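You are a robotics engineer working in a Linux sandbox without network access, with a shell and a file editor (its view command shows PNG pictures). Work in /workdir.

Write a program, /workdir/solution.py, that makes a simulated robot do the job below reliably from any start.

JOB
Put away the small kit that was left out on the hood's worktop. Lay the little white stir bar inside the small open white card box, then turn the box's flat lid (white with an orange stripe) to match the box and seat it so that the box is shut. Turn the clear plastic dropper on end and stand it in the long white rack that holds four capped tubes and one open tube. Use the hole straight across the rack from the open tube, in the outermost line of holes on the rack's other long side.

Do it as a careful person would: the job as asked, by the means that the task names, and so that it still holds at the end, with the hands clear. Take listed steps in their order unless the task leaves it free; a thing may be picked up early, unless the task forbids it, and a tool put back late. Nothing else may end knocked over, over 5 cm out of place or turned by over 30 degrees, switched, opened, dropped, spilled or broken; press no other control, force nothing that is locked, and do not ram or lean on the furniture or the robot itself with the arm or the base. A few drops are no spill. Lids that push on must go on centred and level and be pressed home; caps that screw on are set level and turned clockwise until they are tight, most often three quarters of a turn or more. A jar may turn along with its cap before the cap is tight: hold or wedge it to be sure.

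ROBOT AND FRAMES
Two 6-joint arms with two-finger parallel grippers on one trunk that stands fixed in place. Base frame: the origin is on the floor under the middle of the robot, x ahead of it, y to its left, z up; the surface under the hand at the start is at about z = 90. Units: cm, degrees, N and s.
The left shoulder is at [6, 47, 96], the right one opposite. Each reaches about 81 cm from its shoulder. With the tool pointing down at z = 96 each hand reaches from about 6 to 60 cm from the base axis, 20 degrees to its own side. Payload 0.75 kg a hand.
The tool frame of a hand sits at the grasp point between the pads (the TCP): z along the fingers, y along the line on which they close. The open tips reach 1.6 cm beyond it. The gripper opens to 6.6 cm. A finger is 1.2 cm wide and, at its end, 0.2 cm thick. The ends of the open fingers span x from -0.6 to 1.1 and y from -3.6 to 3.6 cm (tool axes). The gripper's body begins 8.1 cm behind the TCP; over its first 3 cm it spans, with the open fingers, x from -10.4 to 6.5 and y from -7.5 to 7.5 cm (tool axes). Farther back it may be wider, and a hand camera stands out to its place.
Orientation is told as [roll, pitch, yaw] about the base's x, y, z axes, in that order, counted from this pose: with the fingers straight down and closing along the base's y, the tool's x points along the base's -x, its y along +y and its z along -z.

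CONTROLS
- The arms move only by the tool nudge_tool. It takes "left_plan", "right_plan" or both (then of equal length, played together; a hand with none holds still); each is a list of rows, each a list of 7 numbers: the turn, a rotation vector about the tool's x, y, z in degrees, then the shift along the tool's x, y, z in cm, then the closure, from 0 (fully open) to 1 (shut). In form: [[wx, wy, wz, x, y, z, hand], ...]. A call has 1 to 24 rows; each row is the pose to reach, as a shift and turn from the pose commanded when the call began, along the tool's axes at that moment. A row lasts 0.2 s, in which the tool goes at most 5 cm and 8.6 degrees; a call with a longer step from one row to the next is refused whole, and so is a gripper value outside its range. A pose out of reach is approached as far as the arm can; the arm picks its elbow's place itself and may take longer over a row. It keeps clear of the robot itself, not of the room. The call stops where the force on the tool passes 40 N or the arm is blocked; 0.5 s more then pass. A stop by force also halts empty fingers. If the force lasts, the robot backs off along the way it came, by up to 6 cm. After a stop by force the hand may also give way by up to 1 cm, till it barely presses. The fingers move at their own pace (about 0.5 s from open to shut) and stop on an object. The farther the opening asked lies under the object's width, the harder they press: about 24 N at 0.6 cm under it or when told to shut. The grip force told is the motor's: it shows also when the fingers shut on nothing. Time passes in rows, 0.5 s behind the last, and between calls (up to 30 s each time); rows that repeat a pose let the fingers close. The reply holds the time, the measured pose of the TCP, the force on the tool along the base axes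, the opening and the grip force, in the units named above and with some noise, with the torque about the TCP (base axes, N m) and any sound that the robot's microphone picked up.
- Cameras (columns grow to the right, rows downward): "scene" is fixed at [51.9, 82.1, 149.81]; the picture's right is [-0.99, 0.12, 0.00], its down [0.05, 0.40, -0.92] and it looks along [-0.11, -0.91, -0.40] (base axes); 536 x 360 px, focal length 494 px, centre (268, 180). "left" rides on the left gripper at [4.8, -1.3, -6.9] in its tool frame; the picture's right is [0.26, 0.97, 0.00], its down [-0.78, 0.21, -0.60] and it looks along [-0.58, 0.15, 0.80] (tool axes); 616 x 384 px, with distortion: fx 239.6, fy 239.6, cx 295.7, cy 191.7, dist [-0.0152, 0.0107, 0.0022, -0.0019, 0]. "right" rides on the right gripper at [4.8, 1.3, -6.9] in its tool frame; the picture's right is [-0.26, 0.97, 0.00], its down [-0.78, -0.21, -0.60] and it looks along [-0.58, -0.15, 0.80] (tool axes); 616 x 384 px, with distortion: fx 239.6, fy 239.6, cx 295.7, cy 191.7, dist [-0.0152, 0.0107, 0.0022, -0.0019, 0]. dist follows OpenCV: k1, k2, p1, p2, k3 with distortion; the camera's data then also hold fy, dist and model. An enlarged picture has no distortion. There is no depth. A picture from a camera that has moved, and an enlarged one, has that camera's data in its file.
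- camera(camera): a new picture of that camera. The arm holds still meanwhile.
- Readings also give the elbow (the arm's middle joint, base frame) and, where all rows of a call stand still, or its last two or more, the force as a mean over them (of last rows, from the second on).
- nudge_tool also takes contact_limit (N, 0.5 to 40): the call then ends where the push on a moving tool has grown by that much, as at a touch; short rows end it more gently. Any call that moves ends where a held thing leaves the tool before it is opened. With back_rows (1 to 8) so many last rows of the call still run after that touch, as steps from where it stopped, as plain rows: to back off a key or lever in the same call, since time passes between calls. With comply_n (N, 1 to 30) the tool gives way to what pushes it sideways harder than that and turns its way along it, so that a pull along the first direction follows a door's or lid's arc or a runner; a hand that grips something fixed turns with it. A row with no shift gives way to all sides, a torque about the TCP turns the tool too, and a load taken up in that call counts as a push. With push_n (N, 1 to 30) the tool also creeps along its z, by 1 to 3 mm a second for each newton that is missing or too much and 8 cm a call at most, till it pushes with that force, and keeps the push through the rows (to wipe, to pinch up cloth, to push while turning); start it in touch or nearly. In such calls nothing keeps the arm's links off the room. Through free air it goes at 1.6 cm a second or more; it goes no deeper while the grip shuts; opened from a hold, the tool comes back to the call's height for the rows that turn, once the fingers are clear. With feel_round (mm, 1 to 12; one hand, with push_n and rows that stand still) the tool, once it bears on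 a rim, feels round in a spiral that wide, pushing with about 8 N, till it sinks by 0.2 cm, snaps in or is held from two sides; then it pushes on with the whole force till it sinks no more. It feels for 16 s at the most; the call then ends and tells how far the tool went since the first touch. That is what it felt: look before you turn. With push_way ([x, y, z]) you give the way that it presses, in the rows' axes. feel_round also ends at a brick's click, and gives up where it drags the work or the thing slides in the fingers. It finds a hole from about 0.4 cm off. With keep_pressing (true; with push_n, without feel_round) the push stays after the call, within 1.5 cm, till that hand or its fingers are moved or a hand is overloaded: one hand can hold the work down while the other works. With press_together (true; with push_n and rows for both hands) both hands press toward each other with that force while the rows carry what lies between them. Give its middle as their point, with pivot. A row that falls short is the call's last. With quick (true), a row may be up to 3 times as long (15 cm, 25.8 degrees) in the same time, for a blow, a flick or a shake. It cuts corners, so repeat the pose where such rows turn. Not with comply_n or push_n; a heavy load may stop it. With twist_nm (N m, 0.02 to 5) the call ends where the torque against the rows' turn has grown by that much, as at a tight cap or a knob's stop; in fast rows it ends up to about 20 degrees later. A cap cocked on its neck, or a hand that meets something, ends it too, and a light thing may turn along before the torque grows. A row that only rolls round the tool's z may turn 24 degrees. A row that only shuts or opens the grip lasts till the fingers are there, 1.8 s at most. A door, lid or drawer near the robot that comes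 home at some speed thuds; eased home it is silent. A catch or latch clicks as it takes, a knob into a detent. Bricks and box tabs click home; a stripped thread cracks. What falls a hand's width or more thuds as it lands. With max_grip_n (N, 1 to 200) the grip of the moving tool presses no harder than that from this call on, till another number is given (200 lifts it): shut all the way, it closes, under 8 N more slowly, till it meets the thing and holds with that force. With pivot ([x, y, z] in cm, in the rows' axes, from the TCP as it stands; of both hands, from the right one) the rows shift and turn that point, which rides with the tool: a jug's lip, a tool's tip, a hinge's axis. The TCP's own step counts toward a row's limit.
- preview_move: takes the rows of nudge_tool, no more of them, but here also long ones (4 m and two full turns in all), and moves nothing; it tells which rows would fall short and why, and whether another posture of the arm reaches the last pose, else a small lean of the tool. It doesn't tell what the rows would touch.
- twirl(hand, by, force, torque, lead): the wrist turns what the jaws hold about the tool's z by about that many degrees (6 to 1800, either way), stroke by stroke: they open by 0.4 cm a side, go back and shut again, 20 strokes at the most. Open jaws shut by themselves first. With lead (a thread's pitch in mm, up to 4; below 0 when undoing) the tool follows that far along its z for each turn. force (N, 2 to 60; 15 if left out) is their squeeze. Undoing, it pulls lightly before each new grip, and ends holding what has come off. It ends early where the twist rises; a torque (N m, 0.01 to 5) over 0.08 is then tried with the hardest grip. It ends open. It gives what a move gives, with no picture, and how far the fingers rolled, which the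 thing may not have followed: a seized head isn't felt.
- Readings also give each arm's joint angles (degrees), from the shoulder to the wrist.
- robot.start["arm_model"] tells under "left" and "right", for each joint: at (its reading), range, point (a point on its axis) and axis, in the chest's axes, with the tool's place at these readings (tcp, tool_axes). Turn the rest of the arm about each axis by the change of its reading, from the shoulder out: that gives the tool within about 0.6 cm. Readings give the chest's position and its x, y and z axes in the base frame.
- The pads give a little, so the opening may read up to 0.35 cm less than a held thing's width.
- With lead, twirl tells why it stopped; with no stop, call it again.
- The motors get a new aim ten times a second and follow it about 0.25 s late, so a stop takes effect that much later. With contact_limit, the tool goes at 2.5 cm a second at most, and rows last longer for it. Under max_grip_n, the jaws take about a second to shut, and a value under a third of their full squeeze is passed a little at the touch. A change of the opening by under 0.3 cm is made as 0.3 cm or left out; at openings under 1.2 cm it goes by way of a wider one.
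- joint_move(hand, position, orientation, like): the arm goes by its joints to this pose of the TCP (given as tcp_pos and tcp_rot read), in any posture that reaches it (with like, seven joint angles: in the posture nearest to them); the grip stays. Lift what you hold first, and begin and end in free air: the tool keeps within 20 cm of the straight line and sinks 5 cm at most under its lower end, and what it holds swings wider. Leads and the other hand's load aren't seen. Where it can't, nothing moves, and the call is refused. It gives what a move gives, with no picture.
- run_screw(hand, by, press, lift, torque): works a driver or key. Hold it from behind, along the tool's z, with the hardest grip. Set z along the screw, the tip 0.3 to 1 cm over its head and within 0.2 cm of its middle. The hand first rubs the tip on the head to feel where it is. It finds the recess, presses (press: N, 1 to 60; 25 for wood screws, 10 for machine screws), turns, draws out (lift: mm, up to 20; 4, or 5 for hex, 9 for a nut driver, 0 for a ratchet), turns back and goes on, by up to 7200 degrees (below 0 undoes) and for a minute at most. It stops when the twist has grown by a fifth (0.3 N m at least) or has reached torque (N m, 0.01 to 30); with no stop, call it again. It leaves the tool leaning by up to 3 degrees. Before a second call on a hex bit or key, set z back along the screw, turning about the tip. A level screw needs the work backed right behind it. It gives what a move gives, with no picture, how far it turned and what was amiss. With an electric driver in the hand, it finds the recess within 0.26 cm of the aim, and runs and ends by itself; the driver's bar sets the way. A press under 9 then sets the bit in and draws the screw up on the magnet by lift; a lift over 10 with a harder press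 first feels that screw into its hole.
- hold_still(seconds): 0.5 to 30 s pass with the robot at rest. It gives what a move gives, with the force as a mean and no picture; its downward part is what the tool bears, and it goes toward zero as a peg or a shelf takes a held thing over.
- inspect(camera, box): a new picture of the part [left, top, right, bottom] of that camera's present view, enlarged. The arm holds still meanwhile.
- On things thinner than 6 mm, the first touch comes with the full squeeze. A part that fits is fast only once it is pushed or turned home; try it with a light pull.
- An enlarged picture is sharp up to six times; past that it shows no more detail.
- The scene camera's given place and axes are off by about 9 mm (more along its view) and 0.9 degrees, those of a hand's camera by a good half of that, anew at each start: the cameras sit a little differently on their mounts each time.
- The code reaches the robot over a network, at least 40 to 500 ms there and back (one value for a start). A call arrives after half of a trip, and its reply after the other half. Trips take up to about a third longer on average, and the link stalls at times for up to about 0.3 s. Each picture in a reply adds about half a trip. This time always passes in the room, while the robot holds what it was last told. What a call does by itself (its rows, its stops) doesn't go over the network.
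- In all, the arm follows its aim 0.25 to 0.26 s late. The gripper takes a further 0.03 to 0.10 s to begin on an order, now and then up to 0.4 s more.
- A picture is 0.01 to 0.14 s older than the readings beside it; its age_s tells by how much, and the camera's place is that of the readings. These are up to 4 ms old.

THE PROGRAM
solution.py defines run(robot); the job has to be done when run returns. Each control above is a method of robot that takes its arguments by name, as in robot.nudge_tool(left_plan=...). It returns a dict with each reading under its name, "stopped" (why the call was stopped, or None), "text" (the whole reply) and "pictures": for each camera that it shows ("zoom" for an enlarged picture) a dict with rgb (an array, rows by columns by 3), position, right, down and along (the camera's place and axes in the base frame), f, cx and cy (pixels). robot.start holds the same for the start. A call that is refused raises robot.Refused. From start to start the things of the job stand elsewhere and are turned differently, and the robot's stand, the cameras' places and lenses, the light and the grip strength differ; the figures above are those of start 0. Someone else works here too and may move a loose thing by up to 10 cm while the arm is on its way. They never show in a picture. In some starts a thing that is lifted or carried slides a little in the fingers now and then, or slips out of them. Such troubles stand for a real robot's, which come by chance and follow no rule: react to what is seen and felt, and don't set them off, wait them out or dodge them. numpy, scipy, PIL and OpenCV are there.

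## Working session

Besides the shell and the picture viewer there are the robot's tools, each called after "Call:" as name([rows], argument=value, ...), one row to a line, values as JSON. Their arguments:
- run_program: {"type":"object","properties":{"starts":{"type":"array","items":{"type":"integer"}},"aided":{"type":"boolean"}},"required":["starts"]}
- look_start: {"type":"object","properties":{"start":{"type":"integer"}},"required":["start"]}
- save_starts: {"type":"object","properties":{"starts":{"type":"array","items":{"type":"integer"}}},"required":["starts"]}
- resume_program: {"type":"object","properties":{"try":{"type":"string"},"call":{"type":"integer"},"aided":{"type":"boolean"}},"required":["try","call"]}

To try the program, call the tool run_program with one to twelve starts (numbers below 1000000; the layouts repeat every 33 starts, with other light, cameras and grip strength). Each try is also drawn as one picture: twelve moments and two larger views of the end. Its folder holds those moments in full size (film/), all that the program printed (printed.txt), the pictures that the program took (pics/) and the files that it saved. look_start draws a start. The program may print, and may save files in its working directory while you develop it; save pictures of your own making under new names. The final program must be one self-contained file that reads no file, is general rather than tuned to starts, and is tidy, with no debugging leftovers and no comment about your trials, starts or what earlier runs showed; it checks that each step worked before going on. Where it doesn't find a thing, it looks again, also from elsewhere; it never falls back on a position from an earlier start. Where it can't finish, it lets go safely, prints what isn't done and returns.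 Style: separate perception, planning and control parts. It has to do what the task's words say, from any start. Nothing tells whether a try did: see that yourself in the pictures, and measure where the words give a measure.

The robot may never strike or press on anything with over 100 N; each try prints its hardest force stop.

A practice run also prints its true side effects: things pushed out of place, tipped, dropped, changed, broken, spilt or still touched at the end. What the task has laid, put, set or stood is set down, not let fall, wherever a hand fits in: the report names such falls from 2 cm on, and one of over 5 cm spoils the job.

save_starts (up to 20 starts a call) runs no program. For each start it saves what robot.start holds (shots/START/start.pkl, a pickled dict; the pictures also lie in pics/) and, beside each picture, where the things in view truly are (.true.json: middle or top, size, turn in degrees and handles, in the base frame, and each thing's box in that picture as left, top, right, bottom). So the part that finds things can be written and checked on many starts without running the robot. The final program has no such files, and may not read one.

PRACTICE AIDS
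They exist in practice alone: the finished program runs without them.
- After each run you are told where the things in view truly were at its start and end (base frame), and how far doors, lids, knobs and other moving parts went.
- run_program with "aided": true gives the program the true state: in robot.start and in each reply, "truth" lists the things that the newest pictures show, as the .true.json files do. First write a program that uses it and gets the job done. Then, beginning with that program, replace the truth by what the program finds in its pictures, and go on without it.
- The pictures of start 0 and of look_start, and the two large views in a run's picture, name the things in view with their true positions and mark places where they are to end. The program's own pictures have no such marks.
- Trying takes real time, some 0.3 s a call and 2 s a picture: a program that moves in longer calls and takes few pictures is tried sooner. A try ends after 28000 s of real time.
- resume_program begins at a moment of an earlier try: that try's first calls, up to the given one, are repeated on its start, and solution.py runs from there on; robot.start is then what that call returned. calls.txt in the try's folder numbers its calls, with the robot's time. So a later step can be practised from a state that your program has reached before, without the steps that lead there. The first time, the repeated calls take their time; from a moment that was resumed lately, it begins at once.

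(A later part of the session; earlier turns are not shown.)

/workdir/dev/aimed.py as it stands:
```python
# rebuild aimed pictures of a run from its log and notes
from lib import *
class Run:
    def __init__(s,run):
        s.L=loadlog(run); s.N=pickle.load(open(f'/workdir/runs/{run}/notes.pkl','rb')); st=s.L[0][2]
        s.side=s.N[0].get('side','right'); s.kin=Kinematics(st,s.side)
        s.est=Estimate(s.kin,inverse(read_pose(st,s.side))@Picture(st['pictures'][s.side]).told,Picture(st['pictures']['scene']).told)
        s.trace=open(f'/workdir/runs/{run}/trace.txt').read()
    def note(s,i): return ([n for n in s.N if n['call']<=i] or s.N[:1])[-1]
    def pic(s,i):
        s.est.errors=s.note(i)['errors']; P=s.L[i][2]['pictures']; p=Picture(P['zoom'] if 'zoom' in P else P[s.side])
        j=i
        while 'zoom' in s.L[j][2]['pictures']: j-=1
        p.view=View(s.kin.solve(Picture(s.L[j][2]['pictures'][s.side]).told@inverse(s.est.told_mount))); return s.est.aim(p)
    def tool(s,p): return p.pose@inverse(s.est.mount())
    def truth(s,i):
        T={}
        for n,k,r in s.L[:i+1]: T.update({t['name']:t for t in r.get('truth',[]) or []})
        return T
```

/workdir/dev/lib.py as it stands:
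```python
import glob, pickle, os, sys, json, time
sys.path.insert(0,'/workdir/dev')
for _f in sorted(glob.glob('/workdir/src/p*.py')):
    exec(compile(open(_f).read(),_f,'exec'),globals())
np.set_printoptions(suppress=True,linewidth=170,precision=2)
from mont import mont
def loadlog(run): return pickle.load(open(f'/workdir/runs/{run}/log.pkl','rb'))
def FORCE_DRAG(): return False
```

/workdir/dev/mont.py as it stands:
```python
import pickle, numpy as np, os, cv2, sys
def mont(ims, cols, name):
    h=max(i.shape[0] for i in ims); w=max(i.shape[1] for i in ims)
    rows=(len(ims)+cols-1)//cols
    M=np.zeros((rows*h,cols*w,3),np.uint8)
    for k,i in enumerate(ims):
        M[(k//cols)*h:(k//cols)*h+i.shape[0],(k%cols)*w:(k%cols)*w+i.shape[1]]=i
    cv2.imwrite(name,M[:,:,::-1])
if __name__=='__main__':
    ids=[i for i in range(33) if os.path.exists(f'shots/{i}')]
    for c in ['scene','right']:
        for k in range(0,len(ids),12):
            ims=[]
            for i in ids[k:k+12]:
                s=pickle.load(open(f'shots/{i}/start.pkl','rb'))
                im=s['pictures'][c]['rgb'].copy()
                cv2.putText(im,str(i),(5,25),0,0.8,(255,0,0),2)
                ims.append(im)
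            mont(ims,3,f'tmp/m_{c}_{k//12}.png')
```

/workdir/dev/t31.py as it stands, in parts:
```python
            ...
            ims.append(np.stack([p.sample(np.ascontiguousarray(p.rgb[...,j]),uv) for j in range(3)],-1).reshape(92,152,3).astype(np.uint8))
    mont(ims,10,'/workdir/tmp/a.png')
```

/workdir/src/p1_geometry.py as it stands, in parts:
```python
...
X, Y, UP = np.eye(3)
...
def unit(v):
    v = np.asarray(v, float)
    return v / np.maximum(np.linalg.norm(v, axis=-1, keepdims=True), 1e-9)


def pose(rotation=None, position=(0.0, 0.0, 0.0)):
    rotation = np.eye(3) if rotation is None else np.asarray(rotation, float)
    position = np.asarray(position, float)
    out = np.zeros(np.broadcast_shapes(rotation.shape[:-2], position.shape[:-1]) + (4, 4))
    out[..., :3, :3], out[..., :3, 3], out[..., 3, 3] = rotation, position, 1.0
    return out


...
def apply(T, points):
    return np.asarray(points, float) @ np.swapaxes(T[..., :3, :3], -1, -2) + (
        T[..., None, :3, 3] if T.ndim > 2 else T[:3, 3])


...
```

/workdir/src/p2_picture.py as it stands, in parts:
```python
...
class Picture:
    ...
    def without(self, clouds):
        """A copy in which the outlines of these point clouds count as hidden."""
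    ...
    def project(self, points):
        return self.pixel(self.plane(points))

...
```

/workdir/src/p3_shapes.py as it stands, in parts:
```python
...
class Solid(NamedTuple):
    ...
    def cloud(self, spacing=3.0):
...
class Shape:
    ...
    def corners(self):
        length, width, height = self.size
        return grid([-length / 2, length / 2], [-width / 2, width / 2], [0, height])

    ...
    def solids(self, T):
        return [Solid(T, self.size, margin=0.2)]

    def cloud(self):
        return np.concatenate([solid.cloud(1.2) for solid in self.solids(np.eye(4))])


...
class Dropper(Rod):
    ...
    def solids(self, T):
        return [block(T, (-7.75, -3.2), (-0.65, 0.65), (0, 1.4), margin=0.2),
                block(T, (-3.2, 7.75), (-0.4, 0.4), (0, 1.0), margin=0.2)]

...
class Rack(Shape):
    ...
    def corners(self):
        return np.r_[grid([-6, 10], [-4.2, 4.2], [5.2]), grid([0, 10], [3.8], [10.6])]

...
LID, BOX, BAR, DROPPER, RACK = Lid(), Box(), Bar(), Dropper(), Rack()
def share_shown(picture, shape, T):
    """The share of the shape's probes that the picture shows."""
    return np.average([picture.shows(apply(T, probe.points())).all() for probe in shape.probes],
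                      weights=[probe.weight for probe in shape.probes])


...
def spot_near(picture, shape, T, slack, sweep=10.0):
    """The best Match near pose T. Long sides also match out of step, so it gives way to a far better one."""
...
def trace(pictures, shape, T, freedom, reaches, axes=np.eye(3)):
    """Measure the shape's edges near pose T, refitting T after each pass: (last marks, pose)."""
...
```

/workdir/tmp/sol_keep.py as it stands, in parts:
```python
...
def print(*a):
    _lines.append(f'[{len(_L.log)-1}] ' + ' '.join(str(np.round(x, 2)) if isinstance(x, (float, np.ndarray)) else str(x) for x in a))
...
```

```bash
cd /workdir; grep -v '^  [A-Z ]' runs/041_start51/trace.txt | grep -n -E "rack|pick|Trying" | head -30 | cut -c1-140; cat > /tmp/t.py <<'E'
from aimed import *
from mont import mont
R=Run('041_start51')
print({k:(v.get('centre'),v.get('yaw'),v.get('top')) for k,v in R.truth(83).items() if 'rack' in k or 'blank' in k or 'dropper' in k})
ims=[]
T=R.note(69)['stays']['rack']
for i in range(70,84):
    if 'pictures' in R.L[i][2] and R.L[i][0] in('camera','inspect'):
        p=R.pic(i); im=(R.L[i][2]['pictures'].get('zoom') or R.L[i][2]['pictures'][R.side])['rgb'].copy()
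        for u in p.project(apply(T,RACK.corners())): cv2.circle(im,tuple(np.clip(u,-999,999).astype(int).tolist()),3,(255,0,0),-1)
        cv2.putText(im,str(i),(10,25),0,0.8,(255,255,0),2); ims.append(im); print(i,R.L[i][0],share_shown(p,RACK,T))
mont(ims,3,'/workdir/tmp/a.png')
E
dev/x /tmp/t.py
```

```text
10:[24]   world.put rack [67.63 -4.95 90.  ] -92.0
14:[24] > study rack
16:[27]   observe rack True missing []
17:[27] > study rack
19:[30]   observe rack True missing []
29:[40] > pick dropper InRack
43:[73]   observe rack False missing []
44:[73] > study rack
46:[77]   observe rack False missing []
47:[77]   world.lose rack
50:[83]   world.put rack [69.69 -5.13 90.  ] -92.0
{'dropper': ([57.4, 0.7, 102.4], 140.0, None), 'sample rack front hole': (None, -92.0, [65.2, -6.5, 90.5]), 'sample rack': ([68.1, -5.7, 92.6], -92.0, None), 'blank tube': ([70.9, -6.7, 94.5], -90.0, None)}
72 camera 0.5
73 inspect 0.375
76 camera 0.625
77 inspect 0.65625
80 camera 0.59375
83 camera 0.375
```

View /workdir/tmp/a.png

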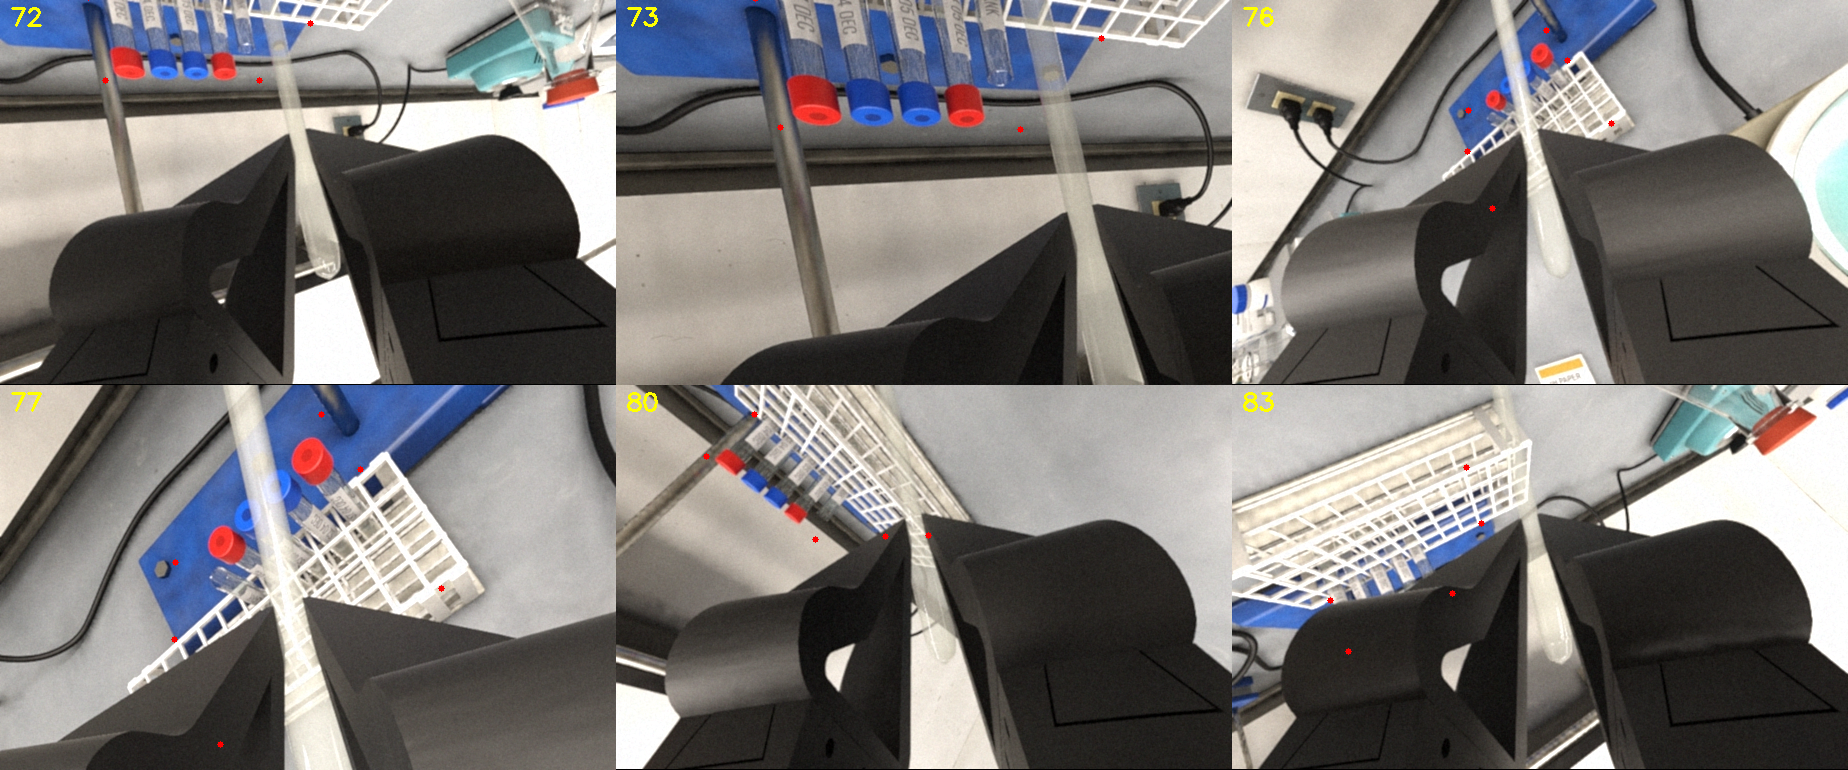

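```bash
cd /workdir; sed -n 1,295p src/p3_shapes.py
```

```text
# ----------------------------------------------------------------------------------------------
# Perception 2: what the things look like, and how they are found and measured in one picture
# ----------------------------------------------------------------------------------------------

def flat(x, y, yaw, lift=0.0):
    """The pose of a thing that lies level, its underside `lift` above the worktop."""
    return pose(turn(2, yaw), np.stack(np.broadcast_arrays(x, y, TABLE + lift), -1))


def levelled(T, lift=0.0):
    return flat(*T[:2, 3], heading(T[:, 0]), lift)


def row(start, end, count=4):
    return np.linspace(start, end, count)


def ring(radius, first=0.0, last=330.0, count=12):
    return radius * turn(2, np.linspace(first, last, count))[:, :2, 0]


def sides(length, width):
    """The four sides of a rectangle: middle, half the side as a vector, outward direction."""
    return [(out * np.dot(abs(out), [length, width, 0]) / 2,
             np.cross(UP, out) * np.dot(abs(out), [width, length, 0]) / 2, out)
            for out in (X, Y, -X, -Y)]


def ridge(values, shown):
    """For each four values across a band, by how much both inner ones outdo their outer neighbours."""
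    values, shown = values.reshape(len(values), -1, 4), shown.reshape(len(shown), -1, 4)
    return np.where(shown.all(2), (values[..., 1:3] - values[..., [0, 3]]).min(2), 0.0)


class Solid(NamedTuple):
    """An upright block, its sides rounded out by a radius that runs from its foot to its top."""
    foot: np.ndarray
    size: tuple
    radius: tuple = (0.0, 0.0)
    margin: float = 0.0

    def distance(self, points):
        local = (points - self.foot[:3, 3]) @ self.foot[:3, :3]
        beyond = abs(local[..., :2]) - np.array(self.size[:2]) / 2
        side = (np.linalg.norm(np.maximum(beyond, 0), axis=-1) + np.minimum(beyond.max(-1), 0)
                - np.interp(local[..., 2], [0, self.size[2]], self.radius))
        over = local[..., 2] - self.size[2]
        return (np.hypot(np.maximum(side, 0), np.maximum(over, 0))
                + np.minimum(np.maximum(side, over), 0) - self.margin)

    def cloud(self, spacing=3.0):
        steps = [np.linspace(0, 1, 2 + int(s / spacing)) for s in self.size]
        points = (grid(*steps) - [0.5, 0.5, 0]) * self.size
        if max(self.radius):
            radii = np.interp(points[:, 2], [0, self.size[2]], self.radius)[:, None, None]
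            points = points[:, None] + radii * np.c_[ring(1.0), np.zeros(12)]
        return apply(self.foot, points.reshape(-1, 3))


def block(T, x, y, z, radius=(0.0, 0.0), margin=0.0):
    """The solid that spans these ranges of frame T."""
    return Solid(T @ pose(None, [np.mean(x), np.mean(y), z[0]]), tuple(np.ptp([x, y, z], axis=1)),
                 radius, margin)


class Probe(NamedTuple):
    """On a level plane through a thing, `inner` points outdo `outer` ones by about `contrast`."""
    channel: str
    height: float
    inner: np.ndarray
    outer: np.ndarray
    contrast: float
    least: float = 0.0
    weight: float = 1.0

    def vote(self, inner, outer):
        excess, headroom = inner - outer - self.least, np.clip((256 - outer) / 70, 0.3, 1)
        return excess / (abs(excess) + self.contrast * headroom)

    def points(self):
        level = np.r_[self.inner, self.outer]
        return np.c_[level, np.full(len(level), self.height)]


def side_probes(length, width, inset, outset, channel, height, contrast, centre=(0.0, 0.0)):
    """Probes along the sides of a rectangle, two to a long side."""
    probes = []
    for middle, half, out in sides(length, width):
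        for part in ([(-0.8, -0.1), (0.1, 0.8)] if out[1] else [(-0.5, 0.5)]):
            line = (middle + row(*part)[:, None] * half)[:, :2] + centre
            probes.append(Probe(channel, height, line - inset * out[:2], line + outset * out[:2],
                                contrast))
    return probes


class Shape:
    """A thing's looks. Its frame lies in the middle of its underside, x along its length.

    Views that fall on its top with a sine under `steep` may mistake one part of it for another.
    It is measured where a share `glimpse` of its probes shows, and by no fewer than `fewest` marks.
    """
    name, size, period, probes = "", (0.0, 0.0, 0.0), 180.0, []
    yaw_step, play, sure, steep, lead = 5.0, 0.0, 0.45, 0.0, np.zeros(3)
    glimpse, fewest = 0.3, 4

    def edges(self, eye):
        return []

    def corners(self):
        length, width, height = self.size
        return grid([-length / 2, length / 2], [-width / 2, width / 2], [0, height])

    def apart(self, T, other):
        return np.linalg.norm(apply(T, self.corners()) - apply(other, self.corners()), axis=1).max()

    def surroundings(self):
        """Points on the worktop round the thing."""
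        return np.concatenate([middle + row(-1, 1, 5)[:, None] * half + 0.7 * out
                               for middle, half, out in sides(*self.size[:2])])

    def solids(self, T):
        return [Solid(T, self.size, margin=0.2)]

    def cloud(self):
        return np.concatenate([solid.cloud(1.2) for solid in self.solids(np.eye(4))])


class Lid(Shape):
    name, size, period, play = "lid", (7.2, 4.2, 0.3), 360.0, 5.0
    STRIPE, STRIPE_AT = (6.4, 1.0), 1.3
    probes = (side_probes(*STRIPE, 0.45, 0.7, "orange", 0.3, 25, (0, STRIPE_AT))
              + [p for p in side_probes(*size[:2], 0.45, 0.7, "bright", 0.3, 15)
                 if p.inner[:, 1].min() < 1])

    def edges(self, eye):
        top = self.size[2] * UP
        edges = [Edge(middle - half + top + self.STRIPE_AT * Y,
                      middle + half + top + self.STRIPE_AT * Y, out, "orange", least=12)
                 for middle, half, out in sides(*self.STRIPE)]
        for middle, half, out in sides(*self.size[:2]):
            seen = max(0.0, unit(eye - middle) @ out)
            level = top / 2 if seen else top
            edges.append(Edge(middle - 0.9 * half + level, middle + 0.9 * half + level, out,
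                              slack=0.02 + 0.15 * seen))
        return edges


class Box(Shape):
    name, size, play = "box", (7.0, 4.0, 2.7), 5.0
    WALL = 0.3
    probes = (side_probes(6.7, 3.7, 0.0, 0.6, "bright", 2.7, 10)
              + side_probes(6.7, 3.7, 0.0, -0.5, "bright", 2.7, 10))

    def edges(self, eye):
        top, edges = self.size[2] * UP, []
        faces = [(eye - middle) @ out > 0 for middle, _, out in sides(*self.size[:2])]
        for i, (middle, half, out) in enumerate(sides(*self.size[:2])):
            inner = middle - self.WALL * out + top
            edges.append(Edge(inner - 0.7 * half, inner + 0.7 * half, -out, slack=0.04))
            if unit(eye - middle) @ out > 0.25:
                edges.append(Edge(middle - 0.8 * half, middle + 0.8 * half, out, slack=0.08))
            elif not faces[i]:
                edges.append(Edge(middle - 0.8 * half + top, middle + 0.8 * half + top, out))
            if faces[i] != faces[(i + 1) % 4]:
                corner = middle + half
                away = unit(np.cross(UP, corner - eye))
                edges.append(Edge(corner + 0.25 * top, corner + 0.9 * top,
                                  away * np.sign(away @ (out + unit(half))), slack=0.06))
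        return edges

    def holds_bar(self, picture, T):
        """Whether a bright band like the stir bar shows on the floor of the box in pose T."""
        inside = picture.through(apply(T, grid([-3.1, 3.1], [-1.6, 1.6], [self.size[2]])))
        x, y, yaw = grid(row(-1.3, 1.3, 9), row(-1.2, 1.2, 21), np.arange(-60, 61, 7.5)).T
        poses = T @ pose(turn(2, yaw), np.c_[x, y, 0 * x + self.WALL]) @ BAR.axis
        points = apply(poses, grid(row(-1.2, 1.2, 5), [-0.75, -0.25, 0.25, 0.75], [0]))
        shade = np.log(picture.sample(picture.channel("bright"), picture.project(points)) + 20)
        return np.median(ridge(shade, inside.shows(points)), axis=1).max() > 0.15


class Rod(Shape):
    """A round thing about the x of its `axis` frame, with straight stretches and round ends."""
    axis, channel, stretches, ends = np.eye(4), "bright", [], []

    def edges(self, eye):
        eye, edges = apply(inverse(self.axis), eye), []
        across = unit(np.cross(X, eye))
        for start, end, radius in self.stretches:
            edges += [Edge(start * X + radius * out, end * X + radius * out, out, self.channel, 0.04)
                      for out in (across, -across)]
        for place, radius in self.ends:
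            out = unit(np.cross(across, place * X - eye))
            out *= np.sign(out[0] * place)
            tip = place * X + radius * out
            half = max(0.1, 0.35 * radius) * across
            edges.append(Edge(tip - half, tip + half, out, self.channel, 0.08, reach=2.0))
        return [edge.moved(self.axis) for edge in edges]


class Bar(Rod):
    name, size, axis, play = "stir bar", (3.8, 1.0, 1.0), pose(None, 0.5 * UP), 2.0
    stretches, ends = [(-1.3, 1.3, 0.5)], [(-1.4, 0.5), (1.4, 0.5)]
    probes = [Probe("bright", 0.5, row((s * 1.0, 0), (s * 1.5, 0), 2),
                    row((s * 2.6, -0.3), (s * 2.6, 0.3), 3), 35, weight=2) for s in (-1, 1)] + [
        Probe("bright", 0.5, row((x - 0.4, 0), (x + 0.4, 0), 3),
              row((x - 0.4, y), (x + 0.4, y), 3), 35) for x in (-1.1, 0, 1.1) for y in (-1.05, 1.05)]


class Dropper(Rod):
    """Its tip lies toward +x."""
    name, size, period, channel = "dropper", (15.5, 1.3, 1.3), 360.0, "pale"
    axis, yaw_step, play = pose(turn(1, 1.7), 0.53 * UP), 2.5, 3.5
    stretches = [(-6.6, -4.2, 0.64), (-2.6, 0.0, 0.35), (0.0, 1.8, 0.32), (1.8, 3.6, 0.28),
                 (3.6, 5.4, 0.23), (5.4, 7.2, 0.18)]
    ends, TIP = [(-7.1, 0.6), (7.55, 0.15)], 7.7
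    lead = apply(axis, TIP * X)
    probes = [Probe("pale", 0.55, row((start, s * inner), (end, s * inner), 6),
                    row((start, s * outer), (end, s * outer), 6), 10)
              for start, end, inner, outer in [(-7.0, -5.6, 0.4, 1.2), (-5.4, -4.0, 0.4, 1.2),
                                               (-2.8, -0.2, 0.1, 0.8), (0.0, 2.6, 0.1, 0.8),
                                               (2.8, 4.8, 0.0, 0.65), (5.0, 7.0, 0.0, 0.55)]
              for s in (-1, 1)]
    probes += [Probe("pale", 0.55, row((-7.1, -0.3), (-7.1, 0.3)), row((-8.4, -0.3), (-8.4, 0.3)), 10),
               Probe("pale", 0.55, row((6.4, 0), (7.2, 0)), row((8.1, 0), (8.9, 0)), 6),
               Probe("pale", 0.55, grid([-4.6, -4.2], [-0.5, 0.5]), grid([-2.6, -2.2], [-0.6, 0.6]), 6)]

    def solids(self, T):
        return [block(T, (-7.75, -3.2), (-0.65, 0.65), (0, 1.4), margin=0.2),
                block(T, (-3.2, 7.75), (-0.4, 0.4), (0, 1.0), margin=0.2)]

    def upright(self, T):
        return T is not None and -(T @ self.axis)[2, 0] > np.cos(np.radians(15))

    def standing(self, pictures, mouth, depth):
        """Its pose, however it leans, in a hole that is seen from the side; None if it is not there."""
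        options = grid([-0.5, 0, 0.5], [-0.5, 0, 0.5], [0], row(-0.54, 0.54, 37), row(-0.54, 0.54, 37), [1])
        through, up = np.hsplit(options[np.hypot(*options[:, 3:5].T) < 0.56], 2)
        tips, up = mouth + through - depth * up, unit(up)
        stations = np.r_[row(7.3, 10.3), row(12.0, 14.4)]
        offsets = np.where(stations[:, None] < 11, [-0.65, -0.15, 0.15, 0.65], [-0.9, -0.4, 0.4, 0.9])
        axis, votes = tips[:, None] + stations[:, None] * up[:, None], 0.0
        for picture in pictures:
            points = axis[:, :, None] + offsets[..., None] * unit(np.cross(up, picture.eye - tips))[:, None, None]
            excess = ridge(picture.sample(picture.channel("lime"), picture.project(points)), picture.shows(points))
            votes = votes + np.mean(excess / (abs(excess) + 6), axis=1) / len(pictures)
        best = np.argsort(votes)[-5:]
        tip, down = tips[best].mean(0), -unit(up[best].mean(0))
        across = unit(np.cross(down, X))
        T = pose(np.stack([down, across, np.cross(down, across)], 1), tip - self.TIP * down) @ inverse(self.axis)
        print("standing", votes.max(), (tip - depth * down / -down[2] - mouth)[:2], np.degrees(-down[:2]))  # dbg
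        return T if votes.max() > 0.25 else None


class Rack(Shape):
    """Four lines of twelve holes. The five tubes stand side by side in the line toward +y."""
    name, size, period, yaw_step, sure, steep = "rack", (23.6, 8.3, 5.2), 360.0, 4.0, 0.55, 0.5
    glimpse, fewest = 0.1, 12
    PITCH, FLOOR = 1.9, 0.5
    OPEN_TUBE, CAPS = 6, {7: "red", 8: "blue", 9: "blue", 10: "red"}

    def __init__(self):
        self.probes, self.wires = [], []
        for column, colour in self.CAPS.items():
            cap = self.hole(column, 3)[:2]
            for first in (0, 180):
                inner = cap + ring(0.55, first, first + 135, 4)
                if colour == "red":
                    probe = Probe(colour, 9.9, inner, cap + ring(1.6, first + 20, first + 160, 4), 10, 30, 4)
                else:
                    probe = Probe(colour, 9.9, inner, np.array([self.hole(c, 3)[:2] for c in (7, 10)]), 60)
                self.probes.append(probe)
        top = self.size[2] - 0.05
        for column in np.arange(2.5, 10):
            self.wires.append(Edge(self.hole(column, -0.4, top), self.hole(column, 2.4, top), X,
                                   slack=0.05, ridge=0.3))
        for line, first in grid([-0.5, 0.5, 1.5, 2.5], [2.5, 6.0]):
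            self.wires.append(Edge(self.hole(first, line, top), self.hole(first + 3.5, line, top), Y,
                                   slack=0.07, ridge=0.3))
        for wire in self.wires[::2] + self.wires[9::2]:
            line, beside = row(wire.start, wire.end, 5)[:, :2], 0.45 * wire.outward[:2]
            self.probes.append(Probe("bright", top, line, np.r_[line - beside, line + beside], 20))

    def hole(self, column, line, height=0.0):
        return np.array([(column - 5.5) * self.PITCH, (line - 1.5) * self.PITCH, height])

    def edges(self, eye):
        return self.wires

    def corners(self):
        return np.r_[grid([-6, 10], [-4.2, 4.2], [5.2]), grid([0, 10], [3.8], [10.6])]

    def solids(self, T):
        return [Solid(T, self.size, margin=0.3), block(T, (-2, 10), (1.9, 3.8), (0, 10.6), margin=0.8)]
```

```bash
cd /workdir; sed -n 376,600p src/p3_shapes.py
```

```text
def share_shown(picture, shape, T):
    """The share of the shape's probes that the picture shows."""
    return np.average([picture.shows(apply(T, probe.points())).all() for probe in shape.probes],
                      weights=[probe.weight for probe in shape.probes])


class Match(NamedTuple):
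    """A place for a shape, the share of its probes that are in view there, and their mean vote."""
    pose: np.ndarray
    seen: float
    score: float


def spot(picture, shape, area, yaws, lift=0.0, handicap=None, benefit=0.1, step=0.15):
    """The best Match within `area` (two corners); a hidden probe's vote is `benefit`."""
    reach = int(np.ceil(max(np.linalg.norm(p.outer, axis=1).max() for p in shape.probes) / step)) + 1
    xs, ys = (low + step * np.arange(-reach, (high - low) / step + reach + 1)
              for low, high in np.transpose(area))
    floor = np.stack(np.meshgrid(xs, ys, indexing="ij"), -1)
    inside = np.s_[reach:-reach, reach:-reach]
    planes = {}
    for channel, height in {(p.channel, p.height) for p in shape.probes}:
        pixels = picture.project(np.dstack([floor, np.full(floor.shape[:2], TABLE + lift + height)]))
        values = cv2.GaussianBlur(picture.sample(picture.channel(channel), pixels), (0, 0), 0.6)
        planes[channel, height] = np.where(picture.sample(picture.free, pixels, 0) > 0.99, values,
                                           np.float32(np.nan))
    rows, columns = floor[inside].shape[:2]
    handicap = 0.0 if handicap is None else handicap(floor[inside])

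    def mean(plane, points):
        return sum(plane[i:i + rows, j:j + columns]
                   for i, j in reach + np.rint(points / step).astype(int)) / len(points)

    best, match, count = -np.inf, None, sum(probe.weight for probe in shape.probes)
    for yaw in yaws:
        back, total, seen = turn(2, yaw)[:2, :2].T, 0.0, 0.0
        for probe in shape.probes:
            plane = planes[probe.channel, probe.height]
            vote = probe.weight * probe.vote(mean(plane, probe.inner @ back), mean(plane, probe.outer @ back))
            shown = np.isfinite(vote)
            total, seen = total + np.where(shown, vote, 0), seen + np.float32(probe.weight) * shown
        merit = (total + benefit * (count - seen)) / count - handicap
        i = np.unravel_index(merit.argmax(), merit.shape)
        if merit[i] > best:
            best = merit[i]
            match = Match(flat(*floor[inside][i], yaw, lift), seen[i] / count, total[i] / max(seen[i], 1))
    return match


def spot_near(picture, shape, T, slack, sweep=10.0):
    """The best Match near pose T. Long sides also match out of step, so it gives way to a far better one."""
    def around(start, reach, benefit):
        centre, turns = start[:2, 3], np.linspace(-sweep, sweep, 1 + 2 * round(2 * sweep / shape.yaw_step))
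        return spot(picture, shape, [centre - reach, centre + reach], heading(start[:, 0]) + turns,
                    start[2, 3] - TABLE, lambda xy: 0.04 * ((xy - centre) ** 2).sum(-1) / reach ** 2, benefit)

    match = around(T, slack, 0.6)
    while shape.play and match.score > 0.5 * shape.sure:
        other = around(match.pose, shape.play, match.score - 0.1)
        if other.score < match.score + 0.08:
            break
        match = other
    return match


def measure(picture, shape, T, reach):
    """Marks, in the shape's frame, of those edges that show within `reach` cm of pose T."""
    pixels = max(1.5, reach * float(picture.scale(T[:3, 3])))
    found = [measure_edge(picture, edge.moved(T), pixels * edge.reach)
             for edge in shape.edges(apply(inverse(T), picture.eye))]
    return Marks.join([f[0] for f in found if f]).moved(inverse(T))


def trace(pictures, shape, T, freedom, reaches, axes=np.eye(3)):
    """Measure the shape's edges near pose T, refitting T after each pass: (last marks, pose)."""
    marks, first = None, T
    for reach in reaches:
        marks = [measure(picture, shape, T, reach) for picture in pictures]
        T = fit_pose(list(zip(marks, (picture.pose for picture in pictures))), first, freedom, axes)
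    return marks, T


def scores(picture, shape, poses):
    """The mean vote of the shape's probes at each of these poses; a hidden probe's vote is small."""
    votes = []
    for probe in shape.probes:
        pixels = picture.project(apply(poses, probe.points()))
        inner, outer = np.hsplit(picture.sample(picture.channel(probe.channel), pixels), [len(probe.inner)])
        shown = (picture.sample(picture.free, pixels, outside=0) > 0.99).all(1)
        votes.append(np.where(shown, probe.vote(inner.mean(1), outer.mean(1)), 0.25))
    return np.average(votes, axis=0, weights=[probe.weight for probe in shape.probes])


def tumbled(pictures, shape, T):
    """The pose near T, free in all six ways, in which the pictures best show the shape."""
    rng = np.random.default_rng(0)
    for spread in np.geomspace(1, 0.12, 12):
        twists = spread * rng.normal(0, [0.7, 0.7, 0.7, 14, 14, 7], (500, 6))
        poses = displaced(T, np.r_[np.zeros((1, 6)), twists])
        sunk = np.maximum(TABLE - apply(poses, shape.corners())[..., 2].min(1), 0)
        T = poses[np.argmax(np.mean([scores(p, shape, poses) for p in pictures], axis=0) - 0.2 * sunk)]
    return trace(pictures, shape, T, [1, 1, 1, 12, 12, 8], (0.6, 0.4, 0.25, 0.15))[1]


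def centred(held, pinched):
    """A held thing's pose in the tool's frame, once the fingers have drawn this point between them."""
    along = held[:3, np.argmin(abs(held[1, :2]))]
    rotation = from_rotvec(np.degrees(along[1]) * np.cross(Y, along)) @ held[:3, :3]
    return pose(rotation, apply(held, pinched) * [1, 0, 1] - rotation @ pinched)


def trace_held_lid(picture, held):
    """The lid's pose between the fingers, near `held`; the picture is placed in the tool's frame."""
    x, z, pitch = grid(row(-0.9, 0.9, 7), row(-0.6, 0.6, 5), row(-24, 24, 9)).T
    slid = pose(turn(1, pitch), TIPS + np.c_[x, 0 * x, z]) @ pose(None, -TIPS) @ held
    change = x ** 2 + z ** 2 + (pitch / 15) ** 2
    fits, support = [], []
    for start in [held, *slid[np.argsort(0.05 * change - scores(picture, LID, slid))[:4]]]:
        (marks,), T = trace([picture], LID, start, [0.3, 0.03, 0.2, 0.5, 3.0, 1.0], (0.4, 0.25, 0.15))
        misfit, _ = marks.residuals(picture.pose, T)
        support.append(np.sum(1 / (1 + (misfit / 2) ** 2)) + (start is held))
        fits.append(T)
    print("held", difference(fits[np.argmax(support)], held).round(2), np.array(support))  # dbg
    return fits[np.argmax(support)]


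def trace_held_dropper(picture, held):
    """The same for the dropper, of which the camera can only tell how it sits sideways."""
    along = held[:3, 0]
    axes = np.stack([along, unit(np.cross(np.cross(along, Y), along)), unit(np.cross(along, Y))], 1)
    T = trace([picture], DROPPER, held, [0.01, 0.1, 0.01, 0.01, 0.01, 2.5], (0.4, 0.25, 0.15), axes)[1]
    print("held", (difference(T, held).reshape(2, 3) @ axes).ravel().round(2), scores(picture, DROPPER, np.array([held, T])))  # dbg
    return T


def finger_edges(opening):
    """The straight parts of the open fingers' outlines, in the tool's frame."""
    edges = []
    for s in (-1, 1):
        back, front, outer, back_root, outer_root = (
            np.array([x, s * (opening / 2 + y), z]) for x, y, z in
            [(-0.19, 0, 1.6), (0.8, 0, 1.6), (0.8, 0.19, 1.6), (-1.43, 0.34, -2), (1.33, 1.31, -1)])
        edges += [Edge(back, back_root, X, slack=0.005), Edge(back, front, -UP, slack=0.005),
                  Edge(outer, outer_root, -X, slack=0.005)]
    return edges


def trace_fingers(picture, mount, opening, search):
    """Marks of the fingers in the tool's frame; with `search` the mount may be a cm or two off."""
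    placed, picture.pose, edges = picture.pose, mount, finger_edges(opening)
    zoom = picture.focal[0] / 240
    if search:
        shifts, support = grid(*[np.arange(-45, 46, 1.5) / 240] * 2), 0.0
        shade = np.log(picture.channel("bright") + 20)
        for edge in edges:
            _, plane, normal = edge_samples(picture, edge, 12)
            beside, on = (picture.sample(shade, picture.pixel(plane + shifts[:, None] + s * normal))
                          for s in (-0.01, 0.01))
            support = support + np.clip(beside - on, 0, 0.7).sum(1)
        picture.pose = shifted(mount, -9.5 * mount[:3, :2] @ shifts[support.argmax()])
    for reach in (12, 6, 3, 2) if search else (3,):
        found = [measure_edge(picture, edge, reach * zoom, masked=False) for edge in edges]
        marks = Marks.join([f[0] for f in found if f and f[1] > 10])
        tool = fit_pose([(marks, mount)], mount @ inverse(picture.pose), [1, 1, 1, 0.3, 0.3, 0.3])
        picture.pose = inverse(tool) @ mount
    picture.pose = placed
    return marks
```

```bash
cd /workdir; cat > /tmp/t.py <<'E'
from aimed import *
R=Run('041_start51')
n=R.note(69); T=n['stays']['rack']; print(T[:3,3], n['load'][0])
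for i in (72,73,76,77,80,83):
    p=R.pic(i)
    tool=R.tool(p) if R.L[i][0]=='camera' else R.tool(R.pic(i-1))
    c=p.without([s.cloud(1.2) for s in DROPPER.solids(tool@n['load'][1])])
    m=spot_near(c,RACK,T,1.2)
    marks=[len(trace([c],RACK,s,[0.4,0.4,0.12,0.7,0.7,3],(0.35,0.2,0.15))[0][0].sigma) for s in (m.pose,T)]
    print(i,'shown',share_shown(c,RACK,T),'seen %.2f score %.2f'%(m.seen,m.score),m.pose[:2,3]-T[:2,3],marks, 'steep',unit(c.eye-apply(T,5.2*UP))[2])
E
dev/x /tmp/t.py; grep -c "observe rack False" runs/0{39,40}_start*/trace.txt | grep -v ":0"; grep -c "lose rack" runs/03[5-9]_start*/trace.txt runs/04*_start*/trace.txt | grep -v ":0"
```

```text
[67.66 -4.96 90.  ] dropper
72 shown 0.5 seen 0.62 score 0.91 [ 0.   -0.15] [2, 2] steep 0.6525966388318705
73 shown 0.375 seen 0.62 score 0.92 [ 0.75 -0.15] [2, 2] steep 0.6525966388318705
76 shown 0.0 seen 0.25 score 0.96 [ 0.   -0.15] [6, 10] steep 0.8155220584336914
77 shown 0.125 seen 0.25 score 0.96 [ 0.   -0.15] [0, 8] steep 0.8155708837112815
80 shown 0.5625 seen 0.69 score 0.83 [0.15 0.  ] [30, 30] steep 0.37870843489378564
83 shown 0.375 seen 0.38 score 0.75 [0. 0.] [32, 32] steep 0.551070713588132
runs/039_start33/trace.txt:1
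runs/039_start37/trace.txt:1
runs/039_start42/trace.txt:1
runs/039_start45/trace.txt:1
runs/039_start47/trace.txt:1
runs/040_start45/trace.txt:1
runs/040_start48/trace.txt:1
runs/040_start49/trace.txt:1
runs/040_start51/trace.txt:1
runs/040_start52/trace.txt:1
runs/040_start53/trace.txt:1
runs/040_start55/trace.txt:1
runs/040_start56/trace.txt:1
runs/038_start37/trace.txt:1
runs/041_start51/trace.txt:1
```

```bash
cd /workdir; cat > /tmp/t.py <<'E'
from aimed import *
from mont import mont
ims=[]
for s in (50,52,56,59):
    R=Run(f'041_start{s}')
    for i,(n,k,r) in enumerate(R.L):
        if n=='inspect' and k['camera']=='scene':
            ims.append(r['pictures']['zoom']['rgb'].copy()); print(s,i,k['box'])
mont(ims,2,'/workdir/tmp/a.png')
E
dev/x /tmp/t.py
```

```text
50 107 [314, 97, 487, 213]
52 75 [328, 104, 450, 186]
56 77 [73, 159, 201, 245]
59 72 [315, 244, 404, 304]
```

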